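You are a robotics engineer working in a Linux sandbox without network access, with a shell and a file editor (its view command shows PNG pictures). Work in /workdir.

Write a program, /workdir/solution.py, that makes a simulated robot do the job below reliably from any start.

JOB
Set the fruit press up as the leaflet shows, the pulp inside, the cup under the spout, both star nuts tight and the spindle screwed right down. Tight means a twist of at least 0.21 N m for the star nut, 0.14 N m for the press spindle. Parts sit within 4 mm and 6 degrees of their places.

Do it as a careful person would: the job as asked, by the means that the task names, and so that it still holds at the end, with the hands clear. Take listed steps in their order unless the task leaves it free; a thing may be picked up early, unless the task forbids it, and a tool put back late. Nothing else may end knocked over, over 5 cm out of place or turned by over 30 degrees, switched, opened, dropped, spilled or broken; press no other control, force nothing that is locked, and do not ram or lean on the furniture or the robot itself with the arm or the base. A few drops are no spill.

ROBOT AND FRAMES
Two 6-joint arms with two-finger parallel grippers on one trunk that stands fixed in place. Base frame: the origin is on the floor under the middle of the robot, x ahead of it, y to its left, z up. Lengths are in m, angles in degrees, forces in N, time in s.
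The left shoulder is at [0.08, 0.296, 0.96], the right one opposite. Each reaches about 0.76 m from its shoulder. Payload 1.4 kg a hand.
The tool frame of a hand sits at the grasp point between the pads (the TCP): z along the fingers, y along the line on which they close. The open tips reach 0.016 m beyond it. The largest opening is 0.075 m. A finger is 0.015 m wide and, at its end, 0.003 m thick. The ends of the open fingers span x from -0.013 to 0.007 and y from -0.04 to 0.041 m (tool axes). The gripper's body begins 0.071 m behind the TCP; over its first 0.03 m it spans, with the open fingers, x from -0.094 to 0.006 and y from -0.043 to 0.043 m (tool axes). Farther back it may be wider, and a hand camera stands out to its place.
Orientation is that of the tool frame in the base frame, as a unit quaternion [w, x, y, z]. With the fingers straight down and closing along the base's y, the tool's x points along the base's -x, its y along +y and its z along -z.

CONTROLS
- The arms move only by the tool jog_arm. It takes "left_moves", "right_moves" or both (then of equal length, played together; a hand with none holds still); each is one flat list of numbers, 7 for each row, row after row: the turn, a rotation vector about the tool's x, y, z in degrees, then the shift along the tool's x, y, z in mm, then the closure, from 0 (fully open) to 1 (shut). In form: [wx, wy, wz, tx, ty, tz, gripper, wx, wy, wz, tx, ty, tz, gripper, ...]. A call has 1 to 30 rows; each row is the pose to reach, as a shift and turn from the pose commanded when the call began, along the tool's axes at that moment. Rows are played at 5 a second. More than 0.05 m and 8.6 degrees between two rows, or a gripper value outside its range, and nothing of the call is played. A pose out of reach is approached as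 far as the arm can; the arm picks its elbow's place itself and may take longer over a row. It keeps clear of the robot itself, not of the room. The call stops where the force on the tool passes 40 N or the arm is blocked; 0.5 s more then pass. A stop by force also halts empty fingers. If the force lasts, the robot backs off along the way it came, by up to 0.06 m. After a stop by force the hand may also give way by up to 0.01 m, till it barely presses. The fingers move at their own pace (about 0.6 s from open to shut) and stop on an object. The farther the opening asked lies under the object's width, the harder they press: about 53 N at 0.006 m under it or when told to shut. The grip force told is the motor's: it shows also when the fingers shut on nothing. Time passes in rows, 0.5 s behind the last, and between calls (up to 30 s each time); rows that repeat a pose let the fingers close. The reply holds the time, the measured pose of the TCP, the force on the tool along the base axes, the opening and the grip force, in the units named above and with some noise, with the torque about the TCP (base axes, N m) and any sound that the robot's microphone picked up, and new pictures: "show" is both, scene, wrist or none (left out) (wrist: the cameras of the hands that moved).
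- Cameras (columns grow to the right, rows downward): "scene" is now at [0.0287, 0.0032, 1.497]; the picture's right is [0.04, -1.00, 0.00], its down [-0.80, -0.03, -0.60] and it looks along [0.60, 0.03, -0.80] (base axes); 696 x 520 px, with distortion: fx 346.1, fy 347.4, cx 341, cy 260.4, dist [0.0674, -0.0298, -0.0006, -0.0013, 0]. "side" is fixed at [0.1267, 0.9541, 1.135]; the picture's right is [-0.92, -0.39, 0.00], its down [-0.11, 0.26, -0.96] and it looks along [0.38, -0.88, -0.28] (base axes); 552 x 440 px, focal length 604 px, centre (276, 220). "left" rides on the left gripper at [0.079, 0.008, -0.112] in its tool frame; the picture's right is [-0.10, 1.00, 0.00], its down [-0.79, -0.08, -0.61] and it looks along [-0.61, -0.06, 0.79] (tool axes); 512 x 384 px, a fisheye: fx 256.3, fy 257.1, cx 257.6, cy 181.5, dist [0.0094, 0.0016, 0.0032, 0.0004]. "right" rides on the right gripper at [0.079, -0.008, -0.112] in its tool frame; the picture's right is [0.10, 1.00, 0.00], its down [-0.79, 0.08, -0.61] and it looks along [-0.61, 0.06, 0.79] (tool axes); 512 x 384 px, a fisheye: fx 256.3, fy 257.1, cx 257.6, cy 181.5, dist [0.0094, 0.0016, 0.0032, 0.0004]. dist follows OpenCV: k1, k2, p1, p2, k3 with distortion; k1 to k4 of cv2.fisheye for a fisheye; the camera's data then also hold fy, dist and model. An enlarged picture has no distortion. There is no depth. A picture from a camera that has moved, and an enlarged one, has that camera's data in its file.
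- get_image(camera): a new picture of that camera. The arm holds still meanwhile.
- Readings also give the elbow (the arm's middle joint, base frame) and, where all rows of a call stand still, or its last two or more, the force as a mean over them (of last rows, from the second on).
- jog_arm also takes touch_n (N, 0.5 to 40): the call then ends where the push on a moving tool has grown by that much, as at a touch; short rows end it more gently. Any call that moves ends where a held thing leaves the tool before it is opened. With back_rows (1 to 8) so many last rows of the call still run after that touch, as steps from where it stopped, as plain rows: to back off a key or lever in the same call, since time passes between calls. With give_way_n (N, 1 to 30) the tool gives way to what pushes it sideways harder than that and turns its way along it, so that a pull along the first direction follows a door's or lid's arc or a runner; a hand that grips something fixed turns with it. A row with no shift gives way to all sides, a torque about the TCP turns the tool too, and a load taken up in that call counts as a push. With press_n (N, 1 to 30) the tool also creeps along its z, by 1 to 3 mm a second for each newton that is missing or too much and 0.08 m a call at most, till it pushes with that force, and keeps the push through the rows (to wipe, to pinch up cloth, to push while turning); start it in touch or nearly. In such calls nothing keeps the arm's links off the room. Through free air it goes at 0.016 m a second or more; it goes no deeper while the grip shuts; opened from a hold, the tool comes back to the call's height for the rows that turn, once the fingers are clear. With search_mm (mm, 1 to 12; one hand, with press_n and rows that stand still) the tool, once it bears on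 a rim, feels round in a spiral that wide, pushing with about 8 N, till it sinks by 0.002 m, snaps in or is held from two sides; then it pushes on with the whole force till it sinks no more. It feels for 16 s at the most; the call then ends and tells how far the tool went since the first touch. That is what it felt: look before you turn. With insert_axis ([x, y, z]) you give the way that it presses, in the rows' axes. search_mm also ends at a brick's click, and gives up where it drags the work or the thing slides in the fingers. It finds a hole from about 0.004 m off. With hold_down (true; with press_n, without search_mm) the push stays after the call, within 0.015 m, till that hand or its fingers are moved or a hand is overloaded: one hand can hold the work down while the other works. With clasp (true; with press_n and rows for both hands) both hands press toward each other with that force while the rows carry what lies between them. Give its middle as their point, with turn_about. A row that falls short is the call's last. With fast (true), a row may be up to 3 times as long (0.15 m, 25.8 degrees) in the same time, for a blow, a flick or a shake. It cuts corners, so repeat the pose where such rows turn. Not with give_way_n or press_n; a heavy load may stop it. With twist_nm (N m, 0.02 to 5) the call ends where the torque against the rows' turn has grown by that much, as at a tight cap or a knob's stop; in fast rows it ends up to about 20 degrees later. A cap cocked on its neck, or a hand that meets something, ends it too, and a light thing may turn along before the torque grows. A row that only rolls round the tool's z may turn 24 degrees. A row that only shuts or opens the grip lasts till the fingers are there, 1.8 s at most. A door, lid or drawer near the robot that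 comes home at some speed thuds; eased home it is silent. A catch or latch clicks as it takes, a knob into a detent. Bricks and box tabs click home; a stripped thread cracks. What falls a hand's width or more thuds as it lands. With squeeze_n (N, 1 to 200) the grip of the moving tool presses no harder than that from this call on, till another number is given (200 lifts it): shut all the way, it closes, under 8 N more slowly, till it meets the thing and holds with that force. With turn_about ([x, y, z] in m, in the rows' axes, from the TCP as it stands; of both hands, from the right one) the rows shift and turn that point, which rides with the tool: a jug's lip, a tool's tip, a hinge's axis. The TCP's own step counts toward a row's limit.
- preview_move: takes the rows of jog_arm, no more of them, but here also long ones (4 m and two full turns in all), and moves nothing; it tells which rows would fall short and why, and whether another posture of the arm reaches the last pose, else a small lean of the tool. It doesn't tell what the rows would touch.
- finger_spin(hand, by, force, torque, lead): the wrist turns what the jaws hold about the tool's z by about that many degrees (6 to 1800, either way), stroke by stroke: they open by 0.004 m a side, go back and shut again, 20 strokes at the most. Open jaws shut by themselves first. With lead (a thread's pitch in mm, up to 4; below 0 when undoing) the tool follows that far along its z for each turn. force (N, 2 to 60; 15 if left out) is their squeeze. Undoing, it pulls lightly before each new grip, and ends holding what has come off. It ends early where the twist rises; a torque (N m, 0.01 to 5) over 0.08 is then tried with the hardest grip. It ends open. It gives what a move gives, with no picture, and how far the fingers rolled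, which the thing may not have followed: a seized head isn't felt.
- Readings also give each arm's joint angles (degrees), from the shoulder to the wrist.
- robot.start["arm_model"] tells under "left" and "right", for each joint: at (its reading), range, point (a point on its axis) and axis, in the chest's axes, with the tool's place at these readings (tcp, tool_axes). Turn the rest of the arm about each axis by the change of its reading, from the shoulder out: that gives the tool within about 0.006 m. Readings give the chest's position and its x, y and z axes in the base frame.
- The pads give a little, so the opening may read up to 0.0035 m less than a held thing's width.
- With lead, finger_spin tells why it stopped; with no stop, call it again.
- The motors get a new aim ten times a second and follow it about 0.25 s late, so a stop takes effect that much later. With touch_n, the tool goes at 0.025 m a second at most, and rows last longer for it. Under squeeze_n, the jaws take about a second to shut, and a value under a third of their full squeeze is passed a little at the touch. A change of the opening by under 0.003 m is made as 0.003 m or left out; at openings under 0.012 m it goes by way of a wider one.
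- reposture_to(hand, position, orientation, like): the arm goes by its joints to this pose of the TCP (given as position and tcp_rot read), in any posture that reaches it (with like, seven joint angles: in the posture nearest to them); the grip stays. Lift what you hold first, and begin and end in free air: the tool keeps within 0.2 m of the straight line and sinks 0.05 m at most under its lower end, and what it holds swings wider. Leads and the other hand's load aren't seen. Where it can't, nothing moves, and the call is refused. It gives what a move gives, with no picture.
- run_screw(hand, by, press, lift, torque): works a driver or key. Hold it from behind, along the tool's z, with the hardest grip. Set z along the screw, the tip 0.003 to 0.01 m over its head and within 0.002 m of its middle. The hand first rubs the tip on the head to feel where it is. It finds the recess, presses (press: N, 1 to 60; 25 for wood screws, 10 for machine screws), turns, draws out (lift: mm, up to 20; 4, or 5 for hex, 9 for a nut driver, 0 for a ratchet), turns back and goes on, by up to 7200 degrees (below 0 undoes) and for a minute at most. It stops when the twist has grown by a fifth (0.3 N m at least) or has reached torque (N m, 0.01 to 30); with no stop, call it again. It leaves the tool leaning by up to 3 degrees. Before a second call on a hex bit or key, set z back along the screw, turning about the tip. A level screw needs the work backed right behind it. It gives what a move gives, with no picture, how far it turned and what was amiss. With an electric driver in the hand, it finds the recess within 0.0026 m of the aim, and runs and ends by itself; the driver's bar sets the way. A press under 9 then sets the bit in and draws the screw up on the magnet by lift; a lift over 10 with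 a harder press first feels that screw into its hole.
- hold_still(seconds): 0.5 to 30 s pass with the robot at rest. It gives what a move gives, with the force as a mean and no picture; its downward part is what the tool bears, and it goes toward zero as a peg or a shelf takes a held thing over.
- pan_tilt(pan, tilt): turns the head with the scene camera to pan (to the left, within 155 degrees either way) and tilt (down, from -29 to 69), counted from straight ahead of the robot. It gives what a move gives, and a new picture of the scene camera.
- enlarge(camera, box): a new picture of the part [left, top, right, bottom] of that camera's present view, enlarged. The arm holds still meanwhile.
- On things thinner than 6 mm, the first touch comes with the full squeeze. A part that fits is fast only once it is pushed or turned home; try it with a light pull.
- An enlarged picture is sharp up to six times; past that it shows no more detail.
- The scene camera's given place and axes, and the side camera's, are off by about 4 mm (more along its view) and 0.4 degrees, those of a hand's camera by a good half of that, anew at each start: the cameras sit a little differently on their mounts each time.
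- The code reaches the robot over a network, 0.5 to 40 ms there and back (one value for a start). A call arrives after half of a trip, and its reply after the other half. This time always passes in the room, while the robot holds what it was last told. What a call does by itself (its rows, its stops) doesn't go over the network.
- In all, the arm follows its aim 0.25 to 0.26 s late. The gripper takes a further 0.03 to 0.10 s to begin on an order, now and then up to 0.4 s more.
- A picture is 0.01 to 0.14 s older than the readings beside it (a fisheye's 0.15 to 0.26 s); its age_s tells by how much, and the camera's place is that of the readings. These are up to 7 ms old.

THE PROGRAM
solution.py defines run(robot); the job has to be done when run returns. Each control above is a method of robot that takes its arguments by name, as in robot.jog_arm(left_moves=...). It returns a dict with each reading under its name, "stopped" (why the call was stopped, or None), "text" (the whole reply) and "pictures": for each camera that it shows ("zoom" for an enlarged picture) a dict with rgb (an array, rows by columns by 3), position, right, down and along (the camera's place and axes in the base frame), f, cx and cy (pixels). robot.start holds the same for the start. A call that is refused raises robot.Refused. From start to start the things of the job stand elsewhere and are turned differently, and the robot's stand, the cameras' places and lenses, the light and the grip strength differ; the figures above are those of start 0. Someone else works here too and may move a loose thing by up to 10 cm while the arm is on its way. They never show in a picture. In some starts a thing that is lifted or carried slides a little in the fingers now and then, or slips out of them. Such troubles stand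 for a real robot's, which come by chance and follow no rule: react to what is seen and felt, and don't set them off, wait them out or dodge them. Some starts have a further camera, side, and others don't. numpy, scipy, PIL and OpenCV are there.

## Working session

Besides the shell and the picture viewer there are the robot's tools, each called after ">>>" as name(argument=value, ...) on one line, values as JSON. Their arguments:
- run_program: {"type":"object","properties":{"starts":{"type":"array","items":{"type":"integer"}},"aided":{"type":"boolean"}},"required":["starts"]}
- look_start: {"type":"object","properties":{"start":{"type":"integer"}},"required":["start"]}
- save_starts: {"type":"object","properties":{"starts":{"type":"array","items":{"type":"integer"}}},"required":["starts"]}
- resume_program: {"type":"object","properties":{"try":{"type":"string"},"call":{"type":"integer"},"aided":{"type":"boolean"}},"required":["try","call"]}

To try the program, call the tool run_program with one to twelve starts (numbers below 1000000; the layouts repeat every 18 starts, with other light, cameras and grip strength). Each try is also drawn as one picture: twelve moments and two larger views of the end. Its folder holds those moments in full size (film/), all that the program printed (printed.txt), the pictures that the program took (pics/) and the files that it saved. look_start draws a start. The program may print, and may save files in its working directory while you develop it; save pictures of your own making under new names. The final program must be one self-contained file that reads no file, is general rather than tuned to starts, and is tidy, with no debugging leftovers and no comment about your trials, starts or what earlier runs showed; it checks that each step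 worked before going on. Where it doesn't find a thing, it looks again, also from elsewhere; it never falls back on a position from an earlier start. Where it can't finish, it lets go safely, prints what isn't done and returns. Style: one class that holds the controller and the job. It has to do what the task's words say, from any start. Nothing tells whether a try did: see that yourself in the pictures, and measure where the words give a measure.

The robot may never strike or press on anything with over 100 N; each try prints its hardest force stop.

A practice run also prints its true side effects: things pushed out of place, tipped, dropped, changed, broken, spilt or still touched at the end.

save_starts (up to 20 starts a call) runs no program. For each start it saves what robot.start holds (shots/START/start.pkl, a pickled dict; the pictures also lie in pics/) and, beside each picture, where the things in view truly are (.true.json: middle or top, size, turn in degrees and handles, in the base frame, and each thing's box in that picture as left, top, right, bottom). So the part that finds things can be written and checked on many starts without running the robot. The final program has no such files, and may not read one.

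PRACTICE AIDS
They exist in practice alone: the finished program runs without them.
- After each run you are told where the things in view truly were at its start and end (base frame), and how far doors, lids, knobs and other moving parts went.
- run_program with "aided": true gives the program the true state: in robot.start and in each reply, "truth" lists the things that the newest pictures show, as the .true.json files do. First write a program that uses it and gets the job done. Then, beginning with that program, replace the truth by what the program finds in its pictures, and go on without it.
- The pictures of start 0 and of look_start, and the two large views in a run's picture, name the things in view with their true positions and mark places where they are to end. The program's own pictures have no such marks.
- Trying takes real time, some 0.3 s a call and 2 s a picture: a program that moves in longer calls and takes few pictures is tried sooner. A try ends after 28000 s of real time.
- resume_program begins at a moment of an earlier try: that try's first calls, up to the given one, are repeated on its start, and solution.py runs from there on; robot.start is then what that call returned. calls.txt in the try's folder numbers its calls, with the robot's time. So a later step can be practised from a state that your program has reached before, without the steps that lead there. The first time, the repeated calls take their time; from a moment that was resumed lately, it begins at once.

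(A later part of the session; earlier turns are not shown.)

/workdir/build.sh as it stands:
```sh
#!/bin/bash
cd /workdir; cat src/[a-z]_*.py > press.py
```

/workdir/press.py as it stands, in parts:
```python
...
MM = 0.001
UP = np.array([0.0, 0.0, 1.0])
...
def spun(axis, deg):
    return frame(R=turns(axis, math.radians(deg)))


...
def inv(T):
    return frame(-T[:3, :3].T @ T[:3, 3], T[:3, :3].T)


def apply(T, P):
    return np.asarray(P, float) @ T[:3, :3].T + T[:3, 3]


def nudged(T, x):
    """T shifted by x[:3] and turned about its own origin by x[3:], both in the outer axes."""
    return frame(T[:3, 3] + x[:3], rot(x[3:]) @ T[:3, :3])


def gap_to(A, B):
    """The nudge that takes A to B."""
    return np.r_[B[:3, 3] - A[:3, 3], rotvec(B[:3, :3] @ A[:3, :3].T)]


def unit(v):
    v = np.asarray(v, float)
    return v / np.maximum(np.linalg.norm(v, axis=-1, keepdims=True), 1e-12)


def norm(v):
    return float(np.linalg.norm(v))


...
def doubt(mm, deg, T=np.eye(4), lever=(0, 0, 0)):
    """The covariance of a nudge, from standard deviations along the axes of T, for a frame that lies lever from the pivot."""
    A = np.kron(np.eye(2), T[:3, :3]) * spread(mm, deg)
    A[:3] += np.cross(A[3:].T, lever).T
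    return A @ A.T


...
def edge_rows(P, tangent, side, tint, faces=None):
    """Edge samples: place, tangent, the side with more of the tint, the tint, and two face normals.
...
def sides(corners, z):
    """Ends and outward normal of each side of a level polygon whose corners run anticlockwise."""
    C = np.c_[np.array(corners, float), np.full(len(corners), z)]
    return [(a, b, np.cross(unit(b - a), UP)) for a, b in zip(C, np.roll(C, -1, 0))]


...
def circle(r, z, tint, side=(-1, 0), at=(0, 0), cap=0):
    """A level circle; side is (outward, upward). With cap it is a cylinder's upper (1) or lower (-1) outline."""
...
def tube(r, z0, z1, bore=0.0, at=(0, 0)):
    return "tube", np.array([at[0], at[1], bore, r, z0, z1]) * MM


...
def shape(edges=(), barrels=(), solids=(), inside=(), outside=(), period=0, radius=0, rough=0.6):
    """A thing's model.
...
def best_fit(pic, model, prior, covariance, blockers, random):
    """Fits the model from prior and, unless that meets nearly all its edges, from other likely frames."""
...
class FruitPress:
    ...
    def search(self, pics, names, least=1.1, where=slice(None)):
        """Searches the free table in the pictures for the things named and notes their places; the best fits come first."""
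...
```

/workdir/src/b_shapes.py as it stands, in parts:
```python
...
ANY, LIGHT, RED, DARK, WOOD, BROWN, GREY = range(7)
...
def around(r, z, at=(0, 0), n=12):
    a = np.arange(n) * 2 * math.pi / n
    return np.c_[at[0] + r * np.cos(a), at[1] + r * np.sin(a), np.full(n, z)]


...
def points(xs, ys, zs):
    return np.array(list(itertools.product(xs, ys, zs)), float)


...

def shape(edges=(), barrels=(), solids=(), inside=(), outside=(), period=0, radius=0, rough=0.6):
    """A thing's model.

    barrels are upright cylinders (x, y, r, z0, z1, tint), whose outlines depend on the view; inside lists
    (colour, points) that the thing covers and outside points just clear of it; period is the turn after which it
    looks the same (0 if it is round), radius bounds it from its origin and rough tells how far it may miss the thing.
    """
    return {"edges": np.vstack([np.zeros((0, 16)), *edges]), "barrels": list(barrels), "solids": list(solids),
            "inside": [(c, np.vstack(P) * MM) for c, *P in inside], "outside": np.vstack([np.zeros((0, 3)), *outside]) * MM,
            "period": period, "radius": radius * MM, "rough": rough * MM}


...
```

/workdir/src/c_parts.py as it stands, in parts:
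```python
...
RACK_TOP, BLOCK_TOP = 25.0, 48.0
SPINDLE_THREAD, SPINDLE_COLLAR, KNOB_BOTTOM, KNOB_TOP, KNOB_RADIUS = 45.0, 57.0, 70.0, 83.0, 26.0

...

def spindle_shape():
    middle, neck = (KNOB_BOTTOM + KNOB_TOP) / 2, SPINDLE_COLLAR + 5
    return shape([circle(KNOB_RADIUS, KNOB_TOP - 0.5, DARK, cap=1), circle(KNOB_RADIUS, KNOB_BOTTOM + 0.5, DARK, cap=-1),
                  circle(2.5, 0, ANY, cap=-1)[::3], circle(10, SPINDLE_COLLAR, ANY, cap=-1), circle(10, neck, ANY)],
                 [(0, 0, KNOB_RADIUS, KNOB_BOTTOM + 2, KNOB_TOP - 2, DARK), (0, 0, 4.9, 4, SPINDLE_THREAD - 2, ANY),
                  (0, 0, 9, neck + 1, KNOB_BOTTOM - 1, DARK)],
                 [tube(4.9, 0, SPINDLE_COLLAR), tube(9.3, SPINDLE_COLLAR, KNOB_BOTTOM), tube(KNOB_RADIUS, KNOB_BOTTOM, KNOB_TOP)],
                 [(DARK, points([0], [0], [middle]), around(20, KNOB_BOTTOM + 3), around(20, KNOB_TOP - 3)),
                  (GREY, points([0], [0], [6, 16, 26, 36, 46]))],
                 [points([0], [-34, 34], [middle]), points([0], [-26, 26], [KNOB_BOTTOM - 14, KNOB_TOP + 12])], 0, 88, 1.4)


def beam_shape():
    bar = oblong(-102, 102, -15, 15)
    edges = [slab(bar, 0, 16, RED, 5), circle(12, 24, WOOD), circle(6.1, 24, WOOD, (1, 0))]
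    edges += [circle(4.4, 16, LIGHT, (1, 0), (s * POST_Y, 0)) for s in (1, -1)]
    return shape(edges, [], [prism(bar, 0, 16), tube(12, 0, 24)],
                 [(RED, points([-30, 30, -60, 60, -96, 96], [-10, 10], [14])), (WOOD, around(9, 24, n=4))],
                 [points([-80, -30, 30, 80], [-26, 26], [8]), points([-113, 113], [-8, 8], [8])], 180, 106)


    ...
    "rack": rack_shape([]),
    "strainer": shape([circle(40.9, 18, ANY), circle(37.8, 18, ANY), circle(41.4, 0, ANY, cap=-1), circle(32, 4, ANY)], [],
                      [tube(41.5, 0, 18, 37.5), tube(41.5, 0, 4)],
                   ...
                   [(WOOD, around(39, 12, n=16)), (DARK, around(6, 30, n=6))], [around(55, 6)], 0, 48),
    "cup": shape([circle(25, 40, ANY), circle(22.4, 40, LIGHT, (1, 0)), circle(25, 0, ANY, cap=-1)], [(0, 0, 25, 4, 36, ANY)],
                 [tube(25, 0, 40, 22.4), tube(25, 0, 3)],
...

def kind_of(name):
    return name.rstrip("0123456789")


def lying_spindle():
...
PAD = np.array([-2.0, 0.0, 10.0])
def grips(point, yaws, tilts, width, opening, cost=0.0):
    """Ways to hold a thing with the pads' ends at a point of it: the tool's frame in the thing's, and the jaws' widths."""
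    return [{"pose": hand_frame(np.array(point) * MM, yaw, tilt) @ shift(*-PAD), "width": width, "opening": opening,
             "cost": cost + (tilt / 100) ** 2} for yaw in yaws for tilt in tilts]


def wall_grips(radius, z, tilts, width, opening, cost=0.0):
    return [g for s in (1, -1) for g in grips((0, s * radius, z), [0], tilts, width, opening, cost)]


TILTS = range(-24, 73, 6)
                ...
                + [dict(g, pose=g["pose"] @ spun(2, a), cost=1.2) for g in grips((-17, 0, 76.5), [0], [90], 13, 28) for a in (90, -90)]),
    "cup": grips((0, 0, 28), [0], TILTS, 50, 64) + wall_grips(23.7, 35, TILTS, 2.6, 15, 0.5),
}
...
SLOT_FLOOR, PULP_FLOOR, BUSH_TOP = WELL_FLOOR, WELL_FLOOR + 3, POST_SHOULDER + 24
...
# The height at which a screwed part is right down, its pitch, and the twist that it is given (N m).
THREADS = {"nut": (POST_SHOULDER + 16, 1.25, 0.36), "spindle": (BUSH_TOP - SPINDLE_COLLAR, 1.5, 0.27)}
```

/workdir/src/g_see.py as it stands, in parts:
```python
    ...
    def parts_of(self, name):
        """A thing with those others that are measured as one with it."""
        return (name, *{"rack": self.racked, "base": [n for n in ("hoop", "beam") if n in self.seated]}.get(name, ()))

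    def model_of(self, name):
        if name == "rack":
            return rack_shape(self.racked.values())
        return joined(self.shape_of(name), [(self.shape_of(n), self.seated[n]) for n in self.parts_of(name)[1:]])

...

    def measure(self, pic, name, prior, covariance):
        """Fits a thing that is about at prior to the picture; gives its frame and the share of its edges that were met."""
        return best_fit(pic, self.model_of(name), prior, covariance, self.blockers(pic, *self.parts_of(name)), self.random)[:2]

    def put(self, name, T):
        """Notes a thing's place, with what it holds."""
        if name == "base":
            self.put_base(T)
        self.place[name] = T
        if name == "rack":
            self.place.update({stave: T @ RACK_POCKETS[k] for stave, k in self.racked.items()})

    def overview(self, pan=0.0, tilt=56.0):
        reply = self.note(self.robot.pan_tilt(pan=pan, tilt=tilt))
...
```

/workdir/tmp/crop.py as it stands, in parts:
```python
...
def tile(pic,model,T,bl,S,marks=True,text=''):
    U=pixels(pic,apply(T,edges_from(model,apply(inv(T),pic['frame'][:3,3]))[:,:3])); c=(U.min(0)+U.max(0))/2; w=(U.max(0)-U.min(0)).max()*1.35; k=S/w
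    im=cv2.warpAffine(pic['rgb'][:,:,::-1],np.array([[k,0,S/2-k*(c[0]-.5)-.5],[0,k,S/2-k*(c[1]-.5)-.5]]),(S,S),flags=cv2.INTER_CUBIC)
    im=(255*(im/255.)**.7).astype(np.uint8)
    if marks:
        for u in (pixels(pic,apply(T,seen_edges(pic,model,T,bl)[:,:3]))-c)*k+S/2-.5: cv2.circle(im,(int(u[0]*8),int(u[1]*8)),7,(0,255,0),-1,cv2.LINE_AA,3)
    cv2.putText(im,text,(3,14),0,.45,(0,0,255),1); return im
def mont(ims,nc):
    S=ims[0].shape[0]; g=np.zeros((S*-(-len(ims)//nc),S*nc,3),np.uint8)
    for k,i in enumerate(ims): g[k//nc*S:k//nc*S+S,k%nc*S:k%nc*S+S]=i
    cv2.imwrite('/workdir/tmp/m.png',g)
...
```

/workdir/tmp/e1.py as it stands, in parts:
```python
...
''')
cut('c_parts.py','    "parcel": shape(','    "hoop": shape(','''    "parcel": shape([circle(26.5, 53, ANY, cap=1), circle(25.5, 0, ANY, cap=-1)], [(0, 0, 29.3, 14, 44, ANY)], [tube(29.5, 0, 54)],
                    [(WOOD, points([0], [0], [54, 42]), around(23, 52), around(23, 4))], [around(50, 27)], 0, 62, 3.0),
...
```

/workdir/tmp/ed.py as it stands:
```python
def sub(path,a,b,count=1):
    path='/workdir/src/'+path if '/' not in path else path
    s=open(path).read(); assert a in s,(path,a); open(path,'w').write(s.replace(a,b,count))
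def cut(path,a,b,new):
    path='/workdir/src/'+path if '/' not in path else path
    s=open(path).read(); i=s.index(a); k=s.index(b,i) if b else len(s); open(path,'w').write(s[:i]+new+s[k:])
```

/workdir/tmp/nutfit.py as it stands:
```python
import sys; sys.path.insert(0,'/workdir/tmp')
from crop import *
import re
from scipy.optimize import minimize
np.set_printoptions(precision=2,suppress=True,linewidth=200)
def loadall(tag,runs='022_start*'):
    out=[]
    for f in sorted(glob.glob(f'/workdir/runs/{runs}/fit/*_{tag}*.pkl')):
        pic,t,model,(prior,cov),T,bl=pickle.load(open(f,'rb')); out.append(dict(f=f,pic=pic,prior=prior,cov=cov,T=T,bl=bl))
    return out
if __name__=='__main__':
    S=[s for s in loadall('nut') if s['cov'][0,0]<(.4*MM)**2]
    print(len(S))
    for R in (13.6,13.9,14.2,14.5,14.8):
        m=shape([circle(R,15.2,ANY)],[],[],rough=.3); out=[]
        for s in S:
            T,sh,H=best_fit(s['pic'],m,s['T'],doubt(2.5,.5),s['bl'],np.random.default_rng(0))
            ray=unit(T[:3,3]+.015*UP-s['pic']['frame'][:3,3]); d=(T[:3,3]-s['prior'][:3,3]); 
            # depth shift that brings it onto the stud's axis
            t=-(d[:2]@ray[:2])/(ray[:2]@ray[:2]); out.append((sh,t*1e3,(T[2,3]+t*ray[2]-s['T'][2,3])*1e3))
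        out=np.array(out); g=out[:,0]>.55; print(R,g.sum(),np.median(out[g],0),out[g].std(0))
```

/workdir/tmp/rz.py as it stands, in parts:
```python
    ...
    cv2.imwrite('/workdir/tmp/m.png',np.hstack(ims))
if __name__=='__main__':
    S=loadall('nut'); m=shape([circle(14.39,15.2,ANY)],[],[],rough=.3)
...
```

View /workdir/tmp/m.png

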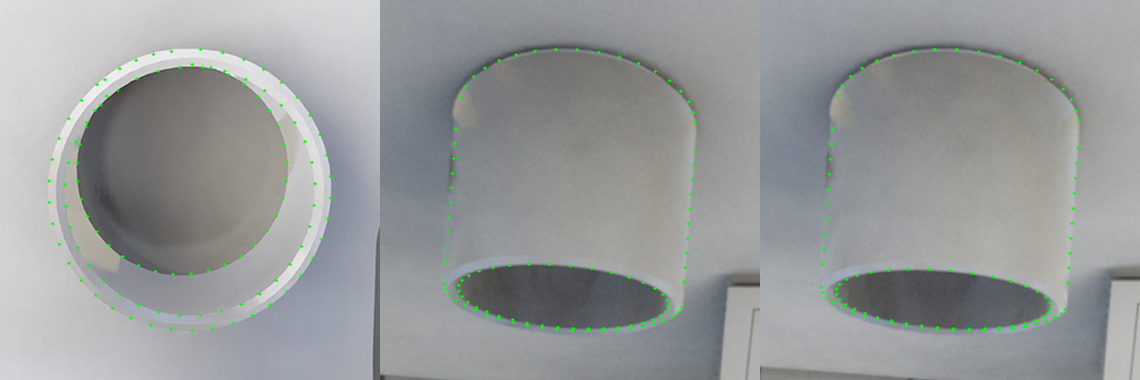

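```bash
cd /workdir; cat > tmp/spfit.py <<'EOF'
import sys; sys.path.insert(0,'/workdir/tmp')
from rz import *
S=loadall('spindle'); print(len(S))
def sp(Ro,Ri,kb=70,kt=83,col=57,rough=.7,sharp=1.0):
    a=np.radians(np.arange(0,360,7.5)+3.75); r=Ri+(Ro-Ri)*np.abs(np.sin(4*a))**2
    r=Ri+(Ro-Ri)*((r-Ri)/(Ro-Ri))**sharp
    C=np.c_[r*np.cos(a),r*np.sin(a)]; neck=col+5
    E=np.vstack([edge_rows(((p+q)/2)[None],unit(q-p),unit(-n-cap),DARK,(n,cap)) for z,cap in((kb,-UP),(kt,UP)) for p,q,n in sides(C,z)])
    return shape([E,circle(2.5, 0, ANY, cap=-1)[::3], circle(10, col, ANY, cap=-1), circle(10, neck, ANY)],
                 [(0, 0, 4.9, 4, 43, ANY),(0, 0, 9, neck + 1, kb - 1, DARK)],
                 [tube(4.9, 0, col), tube(9.3, col, kb), tube(Ri+1, kb, kt)],rough=rough)
def fit(s,m):
    return max([best_fit(s['pic'],m,s['T']@spun(2,p),doubt(1.5,(1.5,1.5,8),s['T'],-s['T'][:3,2]*.076),s['bl'],np.random.default_rng(0)) for p in (0,15,30)],key=lambda f:f[1])
if __name__=='__main__':
    S=[s for s in S if s['f'][-31:-12] in ('_start5/fit/0553_sp','')or any(k in s['f'] for k in('5/fit/0553','5/fit/0566','6/fit/0598','9/fit/0560','5/fit/0595','6/fit/0624','5/fit/0654','6/fit/0646'))]
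    res=[]
    for Ro in (26.5,27,27.5,28):
        for Ri in (23.5,24,24.5,25):
            for sharp in (1,1.6):
                m=sp(Ro,Ri,sharp=sharp); f=[fit(s,m) for s in S]; res.append((np.mean([x[1] for x in f]),Ro,Ri,sharp,np.round([x[1] for x in f],2),[x[0] for x in f]))
    res.sort(key=lambda r:-r[0])
    for r in res[:8]: print(r[:5])
    r=res[0]; m=sp(*r[1:3],sharp=r[3]); mont([tile(s['pic'],m,T,s['bl'],300,text=s['f'][-26:-12]) for s,T in zip(S,r[5])],4)
EOF
timeout 550 python3 tmp/spfit.py | sed 's/np.float64//g'
```

```text
36
((0.7767485465028164), 28, 24, 1.6, array([0.83, 0.88, 0.83, 0.62, 0.9 , 0.72, 0.65, 0.78]))
((0.7661806508331712), 28, 23.5, 1, array([0.81, 0.85, 0.79, 0.6 , 0.9 , 0.73, 0.67, 0.77]))
((0.7508049719881935), 27.5, 23.5, 1, array([0.79, 0.81, 0.76, 0.64, 0.85, 0.71, 0.67, 0.77]))
((0.7483392918925152), 28, 23.5, 1.6, array([0.79, 0.85, 0.79, 0.57, 0.87, 0.69, 0.65, 0.77]))
((0.7435807706838271), 28, 24, 1, array([0.79, 0.81, 0.78, 0.6 , 0.85, 0.73, 0.62, 0.77]))
((0.7346402384711554), 27.5, 23.5, 1.6, array([0.77, 0.81, 0.77, 0.6 , 0.77, 0.7 , 0.68, 0.77]))
((0.6996664878624752), 27.5, 24, 1.6, array([0.62, 0.65, 0.8 , 0.69, 0.67, 0.73, 0.67, 0.77]))
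((0.687706624405523), 28, 24.5, 1.6, array([0.62, 0.67, 0.78, 0.59, 0.67, 0.76, 0.64, 0.77]))
```

View /workdir/tmp/m.png

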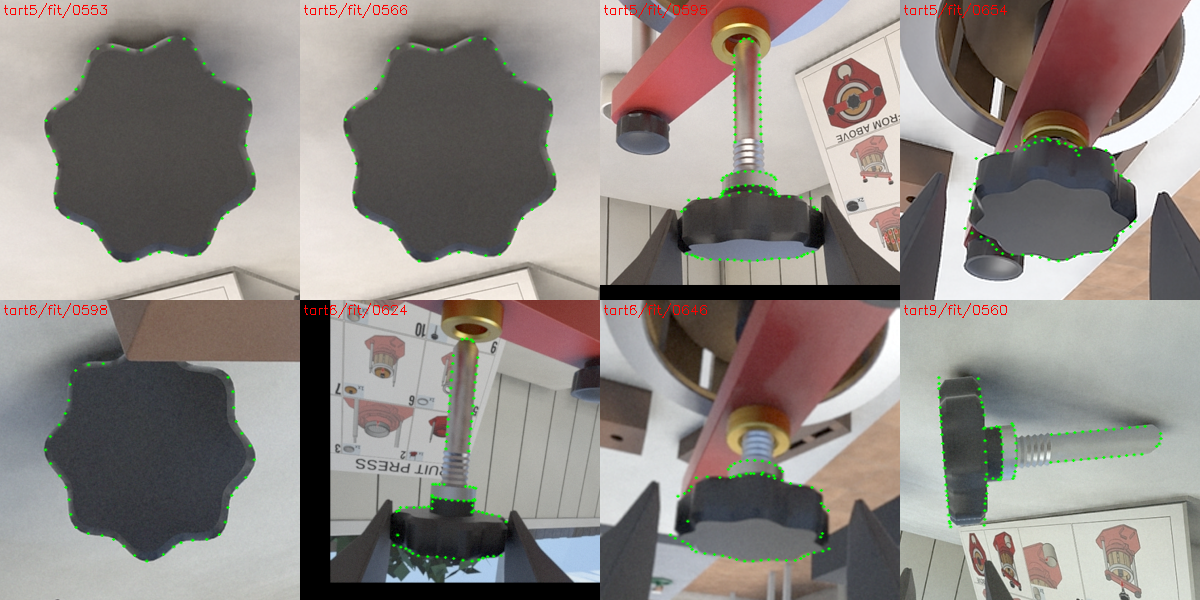

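```bash
cd /workdir; for s in 1 2 3 5 6 8 9 11; do echo $s $(ls -l --time-style=+%T runs/022_start$s/fit | awk 'NR>1{print $6}' | sort | sed -n '1p;$p') $(tail -30 runs/022_start$s/log.txt | grep -o '^\[[0-9]* [0-9]*s' | tail -1) pics $(ls runs/022_start$s/pics/*.png | wc -l); done; nproc
python3 - <<'EOF'
import re,glob,numpy as np
for f in sorted(glob.glob('/workdir/runs/0[12][92]_start*/log.txt')):
    L=open(f).read().split('\n'); out=[]; st=0; sh=[]
    for l in L:
        if 'close' in l: st=1
        if 'CHOOSE' in l or 'sweep' in l: st=0
        m=re.search(r'\[(\d+) .*measure (\w+) ([\d.]+) (.*)',l)
        if m and st:
            v=np.array(m[4].split(),float)
            if m[2].startswith('stave'): sh.append(float(m[3]))
            if np.linalg.norm(v[:3])>4 or np.linalg.norm(v[3:])>4: out.append(f'{m[1]}:{m[2]} {m[3]} ({m[4]})')
    print(f[14:-8],'stave share q10/q50',np.percentile(sh or [0],[10,50]).round(2),'; '.join(out))
EOF
```

```text
1 05:47:35 05:58:47 [176 408s pics 53
2 05:47:37 05:54:54 [119 308s pics 56
3 05:47:55 06:39:32 [619 1485s pics 111
5 05:47:54 06:42:06 [695 1734s pics 138
6 05:47:55 06:44:33 [826 1962s pics 166
8 05:47:37 06:16:20 [499 1133s pics 104
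9 05:47:54 06:28:18 [568 1416s pics 123
11 05:47:34 06:01:45 [301 654s pics 83
2
012_start0 stave share q10/q50 [0. 0.] 
019_start3 stave share q10/q50 [0.69 0.85] 42:strainer 0.38 (2.4 -4.7 -3.6 -2.3 -1.2 -0.7); 42:strainer 0.48 (-0.2 -5.7 -6.9 -4.6 4.4 -0.6); 44:strainer 0.47 (7.0 -3.7 5.6 0.7 -0.8 -1.3); 362:nut0 0.59 (1.5 0.6 0.4 -1.0 3.9 -0.0)
019_start5 stave share q10/q50 [0.62 0.82] 42:strainer 0.33 (2.4 -3.0 -1.6 -0.8 -0.4 -0.6); 42:strainer 0.39 (11.1 -9.4 9.4 -2.4 -4.8 -2.1); 44:strainer 0.45 (7.2 -2.3 6.3 2.7 0.4 -1.2)
019_start8 stave share q10/q50 [0.39 0.72] 41:strainer 0.47 (-0.5 -4.6 -4.8 -3.1 3.3 -0.4); 43:strainer 0.55 (-0.5 -5.3 -3.1 -3.4 3.5 -0.5); 145:stave4 0.43 (-5.1 -18.5 -2.1 -13.3 2.8 0.7); 228:stave1 0.72 (-2.8 2.9 -0.4 2.1 1.4 -0.7)
022_start1 stave share q10/q50 [0.6  0.66] 41:strainer 0.86 (-1.8 0.5 -4.3 -3.9 5.2 0.2)
022_start11 stave share q10/q50 [0.65 0.81] 62:strainer 0.53 (-0.8 -3.8 -4.4 -4.0 -2.0 0.3)
022_start2 stave share q10/q50 [0. 0.] 45:strainer 0.51 (-1.5 -1.6 -1.4 -5.7 4.8 0.4); 47:strainer 0.86 (-2.1 -1.5 -6.2 -1.2 -6.5 0.2)
022_start3 stave share q10/q50 [0.65 0.85] 43:strainer 0.49 (0.7 -7.0 -8.7 4.1 9.5 -1.2); 45:strainer 0.51 (-0.4 -5.4 -7.4 -4.4 4.5 -0.6); 338:nut0 0.63 (1.4 -0.0 0.4 -1.4 4.4 0.0)
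022_start5 stave share q10/q50 [0.57 0.8 ] 42:strainer 0.43 (10.3 -6.6 4.0 -2.2 -5.7 -1.6); 44:strainer 0.38 (6.4 -0.2 5.6 3.9 0.8 -1.0)
022_start6 stave share q10/q50 [0.6  0.77] 43:strainer 0.29 (1.7 -3.0 -2.1 0.1 0.8 -0.6); 43:strainer 0.41 (0.2 -8.8 -6.7 -1.3 3.9 -1.1); 45:strainer 0.42 (5.9 -3.0 4.5 0.7 -0.1 -1.1); 354:nut0 0.52 (0.1 0.1 1.0 2.0 -6.9 -0.0); 362:nut0 0.59 (-1.6 -0.4 3.0 2.8 -7.4 0.1); 372:nut0 0.61 (2.8 0.9 -7.7 -2.5 9.8 -0.1); 607:spindle 0.58 (-0.4 1.8 -4.3 3.4 -0.5 -0.5)
022_start8 stave share q10/q50 [0.38 0.65] 45:strainer 0.49 (-0.6 -7.5 -0.1 0.7 2.9 -0.9); 263:stave7 0.50 (3.2 6.0 -0.3 5.1 -2.5 0.2); 484:nut1 0.59 (5.5 -3.0 -2.8 -1.5 -4.2 0.1)
022_start9 stave share q10/q50 [0.46 0.81] 41:strainer 0.41 (3.5 -2.3 -1.6 -1.4 -1.6 -0.6); 41:strainer 0.50 (1.6 -4.5 -5.9 -5.4 2.4 -0.6); 131:stave4 0.73 (-0.4 -0.3 10.5 -0.1 -2.0 2.1)
```

```bash
cd /workdir; python3 tmp/crop.py 300 4 1 022_start3:43:str 022_start3:45:str 022_start5:44:str 022_start1:41:str 022_start2:47:str 022_start6:45:str 022_start6:362:nut 022_start6:372:nut
```

```text
(no output)
```

View /workdir/tmp/m.png

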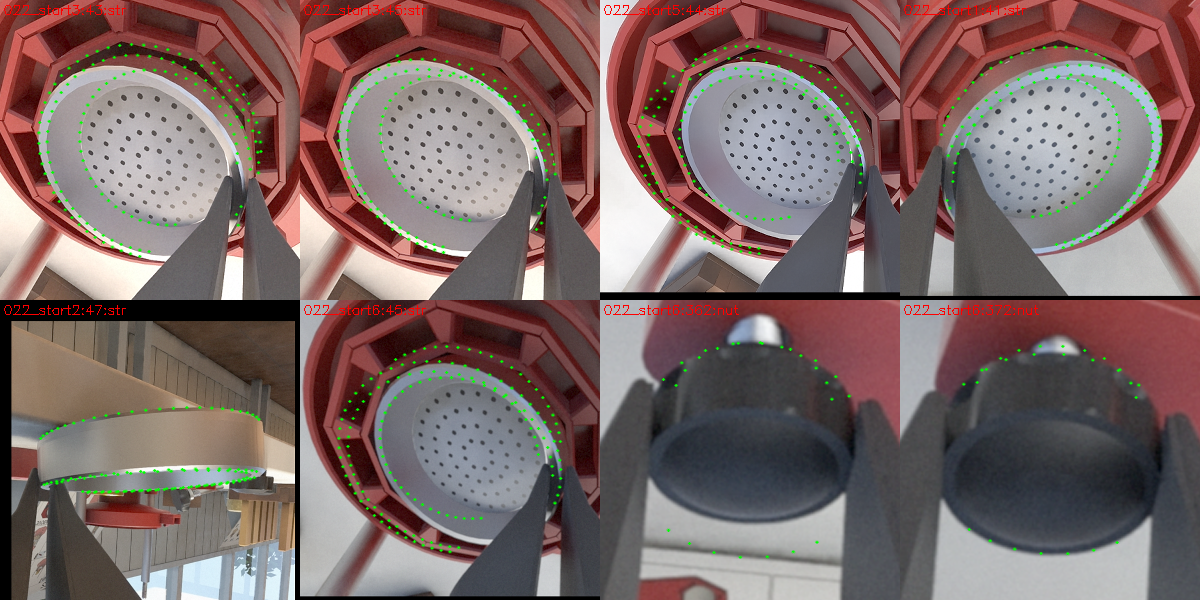

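```bash
cd /workdir; cat > tmp/e2.py <<'EOF'
import sys; sys.path.insert(0,'/workdir/tmp')
from ed import *
sub('b_shapes.py','''def shape(edges=(), barrels=(), solids=(), inside=(), outside=(), period=0, radius=0, rough=0.6):''','''def shape(edges=(), barrels=(), solids=(), inside=(), outside=(), period=0, radius=0, rough=0.6, phases=(0,)):''')
sub('b_shapes.py','''    looks the same (0 if it is round), radius bounds it from its origin and rough tells how far it may miss the thing.
''','''    is the same to hold (0 if it is round), radius bounds it from its origin, rough tells how far it may miss the
    thing, and phases are the turns at which a fit has to begin if it is round but for its lobes.
''')
sub('b_shapes.py','''"rough": rough * MM}''','''"rough": rough * MM, "phases": phases}''')
cut('c_parts.py','def spindle_shape():','def beam_shape','''def spindle_shape():
    middle, neck = (KNOB_BOTTOM + KNOB_TOP) / 2, SPINDLE_COLLAR + 5
    star = around(1, 0, n=48)[:, :2] * (24.2 + 3.7 * np.abs(np.sin(np.arange(48) * math.pi / 6)) ** 3)[:, None]
    knob = [edge_rows([(a + b) / 2], unit(b - a), unit(-n - cap), DARK, (n, cap))
            for z, cap in ((KNOB_BOTTOM + 0.7, -UP), (KNOB_TOP - 0.7, UP)) for a, b, n in sides(star, z)]
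    knob += [edge_rows([(a + b) / 2], unit(b - a), -n, ANY) for a, b, n in sides(star * 0.955, KNOB_TOP)]
    return shape([*knob, circle(2.5, 0, ANY, cap=-1)[::3], circle(10, SPINDLE_COLLAR, ANY, cap=-1), circle(10, neck, ANY)],
                 [(0, 0, 4.9, 4, SPINDLE_THREAD, ANY), (0, 0, 9, neck + 1, KNOB_BOTTOM - 1, DARK)],
                 [tube(4.9, 0, SPINDLE_COLLAR), tube(9.3, SPINDLE_COLLAR, KNOB_BOTTOM), tube(KNOB_RADIUS, KNOB_BOTTOM, KNOB_TOP - 1)],
                 [(DARK, points([0], [0], [middle]), around(20, KNOB_BOTTOM + 3), around(20, KNOB_TOP - 3)),
                  (GREY, points([0], [0], [6, 16, 26, 36, 46]))],
                 [points([0], [-34, 34], [middle]), points([0], [-26, 26], [KNOB_BOTTOM - 14, KNOB_TOP + 12])], 0, 88, 0.7, (0, 15, 30))


''')
sub('c_parts.py','SPINDLE_THREAD, SPINDLE_COLLAR, KNOB_BOTTOM, KNOB_TOP, KNOB_RADIUS = 45.0,','SPINDLE_THREAD, SPINDLE_COLLAR, KNOB_BOTTOM, KNOB_TOP, KNOB_RADIUS = 41.7,')
cut('c_parts.py','    "cup": shape(','}\n\n\ndef kind_of','''    "cup": shape([circle(26, 38.6, ANY, cap=1), circle(23, 38.9, ANY), circle(25.7, 0.5, ANY, cap=-1), circle(23, 3, ANY)],
                 [(0, 0, 26, 4, 35, ANY)], [tube(26, 0, 39.4, 23), tube(26, 0, 3)],
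                 [(GREY, points([0], [0], [40]), around(9, 40, n=6), around(18, 40))], [around(44, 20)], 0, 48),
    "nut": shape([circle(14.4, 15.4, ANY), circle(14.4, 15.4, DARK, cap=1), circle(12.3, 15.4, ANY), circle(14.3, 5.4, DARK, cap=-1),
                  circle(9.7, 0, DARK, cap=-1)], [(0, 0, 14.4, 6.5, 14.5, DARK)], [tube(14.4, 5.4, 15.4), tube(9.7, 0, 15.4)],
                 [(DARK, points([0], [0], [10]), around(11.5, 10, n=12))], [around(24, 9), around(31, 9)], 0, 23, 0.35),
''')
sub('c_parts.py','"cup": grips((0, 0, 28), [0], TILTS, 50, 64) + wall_grips(23.7, 35, TILTS, 2.6, 15, 0.5)','"cup": grips((0, 0, 28), [0], TILTS, 52, 66) + wall_grips(24.5, 33, TILTS, 3, 15, 0.5)')
sub('c_parts.py','(BUSH_TOP - SPINDLE_COLLAR, 1.5, 0.27)','(BUSH_TOP - SPINDLE_COLLAR, 2.0, 0.29)')
sub('c_parts.py','circle(40.9, 18, ANY), circle(37.8, 18, ANY), circle(41.4, 0, ANY, cap=-1), circle(32, 4, ANY)]','circle(40.9, 18, ANY), circle(37.8, 18, ANY), circle(41.4, 0, ANY, cap=-1), circle(32, 4, ANY)]')
cut('g_see.py','    def measure(self','    def put(self','''    def measure(self, pic, name, prior, covariance):
        """Fits a thing that is about at prior to the picture; gives its frame and the share of its edges that were met.

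        Its size in the picture tells its distance no better than the model is true.
        """
        model, blockers = self.model_of(name), self.blockers(pic, *self.parts_of(name))
        ray = np.r_[prior[:3, 3] - pic["frame"][:3, 3], 0, 0, 0] * 0.6 * model["rough"] / model["radius"]
        wide = covariance + np.outer(ray, ray) + doubt(0, (0, 0, 8 * (len(model["phases"]) > 1)), prior)
        fits = [(*best_fit(pic, model, prior @ spun(2, a), wide, blockers, self.random)[:2], a) for a in model["phases"]]
        T, share, phase = max(fits, key=lambda f: f[1])
        return nudged(prior, covariance @ np.linalg.solve(wide, gap_to(prior, T @ spun(2, -phase)))), share

''')
EOF
python3 tmp/e2.py && ./build.sh && cat > tmp/strfit.py <<'EOF'
import sys; sys.path.insert(0,'/workdir/tmp')
from rz import *
import time
S=[s for s in loadall('strainer','0[12][92]_start*') if s['prior'][2,3]>.8]
first={}
for s in S: first.setdefault(s['f'].split('/')[3],s)
S=list(first.values())
def st(t1,t2): return shape([circle(40.9, 18, t1), circle(37.8, 18, t2,(1,0)), circle(41.4, 0, ANY, cap=-1), circle(32, 4, ANY)], [],[tube(41.5, 0, 18, 37.5), tube(41.5, 0, 4)])
for t1,t2 in ((ANY,ANY),(LIGHT,LIGHT),(LIGHT,ANY)):
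    m=st(t1,t2); ims=[]; print(t1,t2)
    for s in S:
        tool=s['bl'][-1][1]; cov=doubt((1.5,1,1.5),(6,5,1.5),tool,s['prior'][:3,3]-apply(tool,PAD*MM))
        F=[best_fit(s['pic'],m,s['prior'],cov,s['bl'],np.random.default_rng(k)) for k in range(4)]; T,sh,_=max(F,key=lambda f:f[1])
        side=np.sign(apply(inv(tool),s['prior'][:3,3])[1]); d=np.degrees(tool[:3,:3].T@gap_to(s['prior'],T)[3:])
        print('  ',s['f'][14:25],np.round([f[1] for f in F],2),'side',side,d,'pad',apply(inv(tool)@T@inv(s['prior'])@tool,PAD*MM)*1e3-PAD); ims.append(tile(s['pic'],m,T,s['bl'],240))
mont(ims,5)
EOF
timeout 550 python3 tmp/strfit.py
```

```text
0 0
   019_start3/ [0.9  0.9  0.92 0.9 ] side -1.0 [-11.82   0.41   0.82] pad [ 1.17 -1.34  1.08]
   019_start5/ [0.98 0.98 0.98 0.98] side -1.0 [-13.63   0.79   0.63] pad [ 0.82 -1.21  0.4 ]
   019_start8/ [0.88 0.88 0.88 0.88] side -1.0 [-9.87  0.1   0.44] pad [ 0.63 -0.73 -0.28]
   022_start1/ [0.87 0.87 0.86 0.86] side 1.0 [ 6.8  -0.99 -0.75] pad [ 1.14  0.52 -0.35]
   022_start11 [0.85 0.86 0.86 0.86] side 1.0 [ 8.97 -0.3  -0.14] pad [ 0.22  1.24 -0.26]
   022_start3/ [0.94 0.94 0.94 0.94] side -1.0 [-12.03   0.4    0.53] pad [ 0.81 -1.39  1.59]
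   022_start5/ [0.92 0.92 0.92 0.92] side -1.0 [-14.01   0.47   0.15] pad [ 0.17 -1.51  0.13]
   022_start6/ [0.83 0.83 0.83 0.83] side -1.0 [-13.18   0.63   0.65] pad [ 0.9  -0.87  1.08]
   022_start8/ [0.85 0.84 0.84 0.84] side -1.0 [-10.43   0.21  -0.22] pad [-0.31 -0.8  -0.63]
   022_start9/ [0.88 0.88 0.88 0.88] side -1.0 [-9.5   0.84  1.04] pad [ 1.46 -1.03  0.69]
1 1
   019_start3/ [0.77 0.77 0.77 0.77] side -1.0 [-11.72   0.6    0.87] pad [ 1.21 -1.16  0.89]
   019_start5/ [0.77 0.77 0.77 0.77] side -1.0 [-13.53   0.86   0.64] pad [ 0.85 -1.12  0.36]
   019_start8/ [0.49 0.49 0.63 0.49] side -1.0 [-9.37  0.29  0.47] pad [ 0.66 -0.56  0.04]
   022_start1/ [0.81 0.81 0.81 0.8 ] side 1.0 [ 6.72 -0.95 -0.75] pad [ 1.14  0.5  -0.27]
   022_start11 [0.71 0.71 0.71 0.71] side 1.0 [ 8.65 -0.11 -0.15] pad [0.22 1.16 0.01]
   022_start3/ [0.79 0.78 0.78 0.79] side -1.0 [-11.95   0.53   0.57] pad [ 0.82 -1.28  1.5 ]
   022_start5/ [0.75 0.75 0.58 0.75] side -1.0 [-13.9    0.52   0.16] pad [ 0.18 -1.41  0.12]
   022_start6/ [0.66 0.66 0.66 0.66] side -1.0 [-13.13   0.76   0.68] pad [ 0.93 -0.84  1.  ]
   022_start8/ [0.56 0.54 0.66 0.56] side -1.0 [-9.98  0.26 -0.2 ] pad [-0.28 -0.61 -0.3 ]
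   022_start9/ [0.79 0.79 0.79 0.78] side -1.0 [-9.49  1.01  1.09] pad [ 1.51 -0.93  0.47]
1 0
   019_start3/ [0.77 0.77 0.77 0.79] side -1.0 [-11.78   0.54   0.86] pad [ 1.21 -1.22  0.92]
   019_start5/ [0.79 0.79 0.79 0.79] side -1.0 [-13.53   0.85   0.64] pad [ 0.84 -1.12  0.37]
   019_start8/ [0.49 0.49 0.67 0.49] side -1.0 [-9.5   0.26  0.47] pad [ 0.66 -0.61 -0.05]
   022_start1/ [0.81 0.81 0.81 0.81] side 1.0 [ 6.74 -0.96 -0.74] pad [ 1.14  0.51 -0.28]
   022_start11 [0.75 0.75 0.74 0.75] side 1.0 [ 8.74 -0.14 -0.15] pad [ 0.23  1.17 -0.08]
   022_start3/ [0.79 0.81 0.79 0.79] side -1.0 [-11.99   0.5    0.56] pad [ 0.82 -1.31  1.5 ]
   022_start5/ [0.77 0.77 0.58 0.77] side -1.0 [-13.91   0.51   0.16] pad [ 0.18 -1.41  0.12]
   022_start6/ [0.69 0.68 0.68 0.69] side -1.0 [-13.14   0.72   0.67] pad [ 0.92 -0.84  1.02]
   022_start8/ [0.54 0.54 0.7  0.55] side -1.0 [-10.05   0.27  -0.2 ] pad [-0.29 -0.65 -0.35]
   022_start9/ [0.81 0.81 0.81 0.81] side -1.0 [-9.5   0.92  1.07] pad [ 1.48 -0.97  0.57]
```

View /workdir/tmp/m.png

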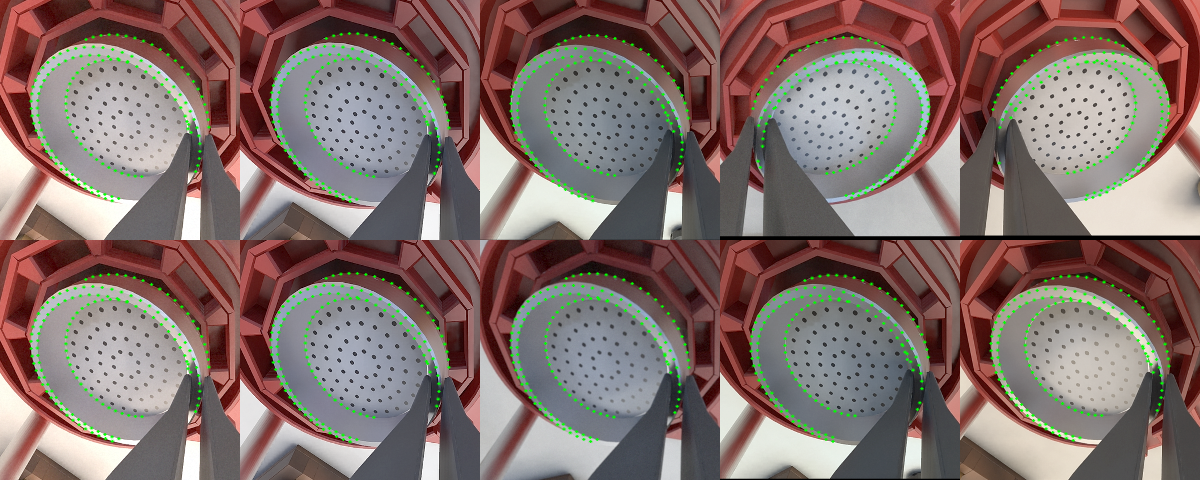

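```bash
cd /workdir; sed -n '/CHECKPOINT 00/,/inspect/p' runs/022_start11/log.txt | cut -c1-130; sed -n '38,46p' runs/022_start11/calls.txt | cut -c1-200; python3 - <<'EOF'
import re,glob,numpy as np
rows=[]
for f in sorted(glob.glob('/workdir/runs/022_start*/log.txt')):
    L=open(f).read().split('\n'); cur=None
    for l in L:
        if 'CHOOSE' in l: cur=[f[18:-8],l.split()[3],' '.join(l.split()[5:13]),[]]; rows.append(cur)
        if 'SITS' in l and cur: cur.append(l.split()[-1]); cur=None
        m=re.search(r'glide (\S+) (\S+) (\S+) err (\S+) (\S+) (\S+) .*F \S+ \S+ (\S+)',l)
        if m and cur: cur[3].append(tuple(map(float,m.groups())))
n=0
for r in rows:
    if r[1].startswith('stave'):
        n+=1; g=r[3][2:]
        if len(g)!=2 or max(x[5] for x in g)>3: print(r[0],r[2],' | '.join('%.0f:%.1f(%.1f)'%(x[2],x[5],np.hypot(x[3],x[4])) for x in g),r[4:])
print(n)
EOF
```

```text
[33 88s] CHECKPOINT 00 cpu 11
[33 88s] CHOOSE strainer -> seat right tilt 0 w 7.5 drop 10 via (0, 0, 35) effort 4.0 at 447.5 -504.1
[36 128s]   measure strainer 0.91 2.2 -3.3 0.4 -0.1 0.0 0.0
[38 131s]   glide -1.0 -0.6 -33.5 err 0.0 0.2 0.3 0.0 -0.1 0.0 F 0.8 1.0 3.4 
[39 132s]   close 1 gap 7.0 41.8
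[41 134s]   !! stopped in row 6 (right hand): the held thing left the tool; the commanded pose is now the measured one []
[42 137s]   fix_aim set()
[47 144s]   base scene True share 0.87 moved 0.0 0.0 -0.0 -0.0 -0.0 0.1 | base -0.1 0.1 -0.0 0.1
[53 150s] inspect strainer 428.0 -478.6 True 429.5 -476.5 739.2
38 130.6 s jog_arm
39 131.9 s jog_arm
40 133.6 s jog_arm
41 136.4 s jog_arm
42 137.1 s reposture_to
43 138.2 s jog_arm
44 140.6 s jog_arm
45 143.5 s jog_arm
46 144.5 s pan_tilt
start1 slot3 left tilt 18 w 9 drop 0  []
start11 slot5 right tilt 30 w 24 drop 0 -8:3.1(0.4) | 6:-0.3(1.7) | -8:2.5(1.2) | -14:11.8(12.3) ['False']
start11 slot3 right tilt 18 w 9 drop 0 -9:1.0(0.8) | -12:6.3(1.3) ['True']
start5 slot3 right tilt 18 w 9 drop 0 -9:6.2(1.7) | 3:1.2(1.0) | -10:-0.5(1.1) | -11:6.1(0.7) ['True']
start6 slot3 right tilt 18 w 9 drop 0 -8:4.8(1.3) | 4:2.9(1.7) | -8:-1.3(0.7) | -10:-0.1(0.6) ['True']
start8 slot7 right tilt 66 w 9 drop 0 -10:4.6(2.2) | 4:1.2(3.5) | -9:-1.7(0.7) | -10:-0.2(0.5) ['True']
start8 slot2 right tilt 60 w 9 drop 0 -8:3.0(2.8) | -14:3.1(3.0) ['True']
start8 slot5 left tilt 36 w 9 drop 0 -8:3.5(0.9) | 6:0.1(1.6) | -8:-1.5(0.6) | -10:-0.2(0.6) ['True']
start8 slot9 left tilt 6 w 9 drop 0 -10:4.2(1.5) | 5:1.5(1.3) | -8:3.9(0.7) | -4:4.2(0.6) | 5:-1.6(0.6) | -8:4.0(0.1) | 0:0.1(2.7) | -11:0.2(2.2) ['False']
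start9 slot7 right tilt 66 w 9 drop 0 -10:4.7(0.4) | 4:-3.2(1.1) | -10:6.3(0.4) | 1:0.4(0.6) | -12:9.6(0.6) ['False']
start9 slot6 left tilt 18 w 9 drop 0 -9:2.9(2.0) | -14:12.8(1.7) ['True']
66
```

```bash
cd /workdir; python3 - <<'EOF'
import re,glob
for f in sorted(glob.glob('/workdir/runs/022_start*/log.txt')):
    out=''
    for l in open(f):
        if 'sweep' in l: out+='\n'+f[18:-8]+' '+' '.join(l.split()[3:])+': '
        if 'nut' not in out.split('\n')[-1]: continue
        if 'close' in l: out+='|' if float(l.split()[-1])<25 else ' G '
        if 'seen' in l: out+='<%s/%s>'%(l.split()[4][:5],l.split()[-1])
        if '!!' in l: out+=' STOP'+l.split()[6]+' '
        if 'twist' in l: out+='%s@%.0f '%(l.split()[3][1:],float(l.split()[5]))
    print('\n'.join(x for x in out.split('\n') if 'nut' in x))
EOF
```

```text
start3 nut0 right 6 [315. 202.5 135. ]: <191.4/191.0>|||<189.3/189.1>||||<186.4/186.7>||||<184.2/184.1>|| STOP3 .05@33  G .05@33 .22@31 .33@29 .32@29 .31@27 .28@26 .31@25 .35@23 .39@22 .44@22 .39@21 .41@20 .46@20 .39@19 .47@18 <184.4/184.0> G 
start3 nut1 left 36 [217.5 142.5 67.5]: <191.8/191.0>|||<190.0/189.4>||||<188.4/187.7>||||<185.3/186.0>|||| STOP18 .13@-64  G .16@-65 .40@-66 .42@-67 .37@-68 .41@-69 .42@-70 .49@-70 .46@-71 .47@-72 .54@-73 <184.5/184.1> G 
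start5 nut0 right 6 [315. 195. 135.]: <191.6/191.0>|||<189.8/189.1>||||<187.2/187.0>||||<184.6/184.6>|| STOP4 .07@34  G .06@33 .41@31 .33@31 .30@29 .39@28 .34@28 .36@26 .34@26 .40@25 .34@24 .39@23 .48@22 <184.3/184.0> G 
start5 nut1 right 36 [292.5 217.5 142.5]: <191.9/191.0>|||<189.8/189.4>||||<188.2/187.6>||||<186.1/185.8>|||| STOP13 .13@11  G .17@11 .23@9 .26@6 .31@4 .33@3 .34@2 .34@0 .40@-1 .40@-2 .26@-3 .42@-5 .31@-5 .41@-7 .32@-7 .33@-9 .40@-10 .51@-10 <184.2/184.4> G  G 
start6 nut0 right 12 [285. 202.5 112.5]: <191.4/191.0>|||<189.2/189.2>||||<None/186.8>||||<184.3/184.4>|| STOP17 .13@3  G .11@3 .35@2 .41@0 .40@-0 .40@-1 .40@-2 .43@-2 .43@-3 .46@-4 .45@-4 .48@-5 .46@-6 .52@-7 <184.0/184.0> G 
start6 nut1 left 24 [217.5 142.5 67.5]: <191.5/191.0>|||<189.2/189.4>||||<187.2/187.3>||||<185.0/185.2>|||| STOP11 .14@-64  G .21@-64 .34@-66 .34@-67 .39@-68 .34@-69 .46@-71 .39@-72 .43@-72 .48@-73 .52@-74 <183.8/184.0> G  G 
start8 nut0 right 24 [277.5 210. 135. ]: <191.6/191.0>|||<189.6/189.5>||||<187.5/187.6>||||<185.8/185.6>||||<183.6/184.0>| STOP6 .16@-4  G .25@-5 .35@-7 .33@-8 .38@-9 .37@-10 .46@-12 .32@-13 .50@-14 .52@-14 .49@-15 .52@-16 .48@-16 .52@-17 .52@-18 .60@-19 <183.9/184.0> G 
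start8 nut1 left 12 [232.5 150. 67.5]: <None/191.0>|
start9 nut0 right 36 [285. 217.5 142.5]: <193.2/191.0>|||<190.4/189.5>||||<188.8/188.0>||||<185.8/186.5>||||<183.5/184.2>| STOP12 .15@3  G .22@3 .27@1 .44@-0 .38@-1 .48@-2 .46@-3 .48@-4 .51@-4 <184.0/184.0> G 
start9 nut1 left 12 [240. 165. 82.5]: <191.8/191.0>|||<189.4/189.4>||||<187.2/187.2>||||<184.9/185.1>||| STOP20 .14@-42  G .17@-42 .30@-43 .39@-44 .48@-45 .49@-46 .53@-47 <184.0/184.0>
```

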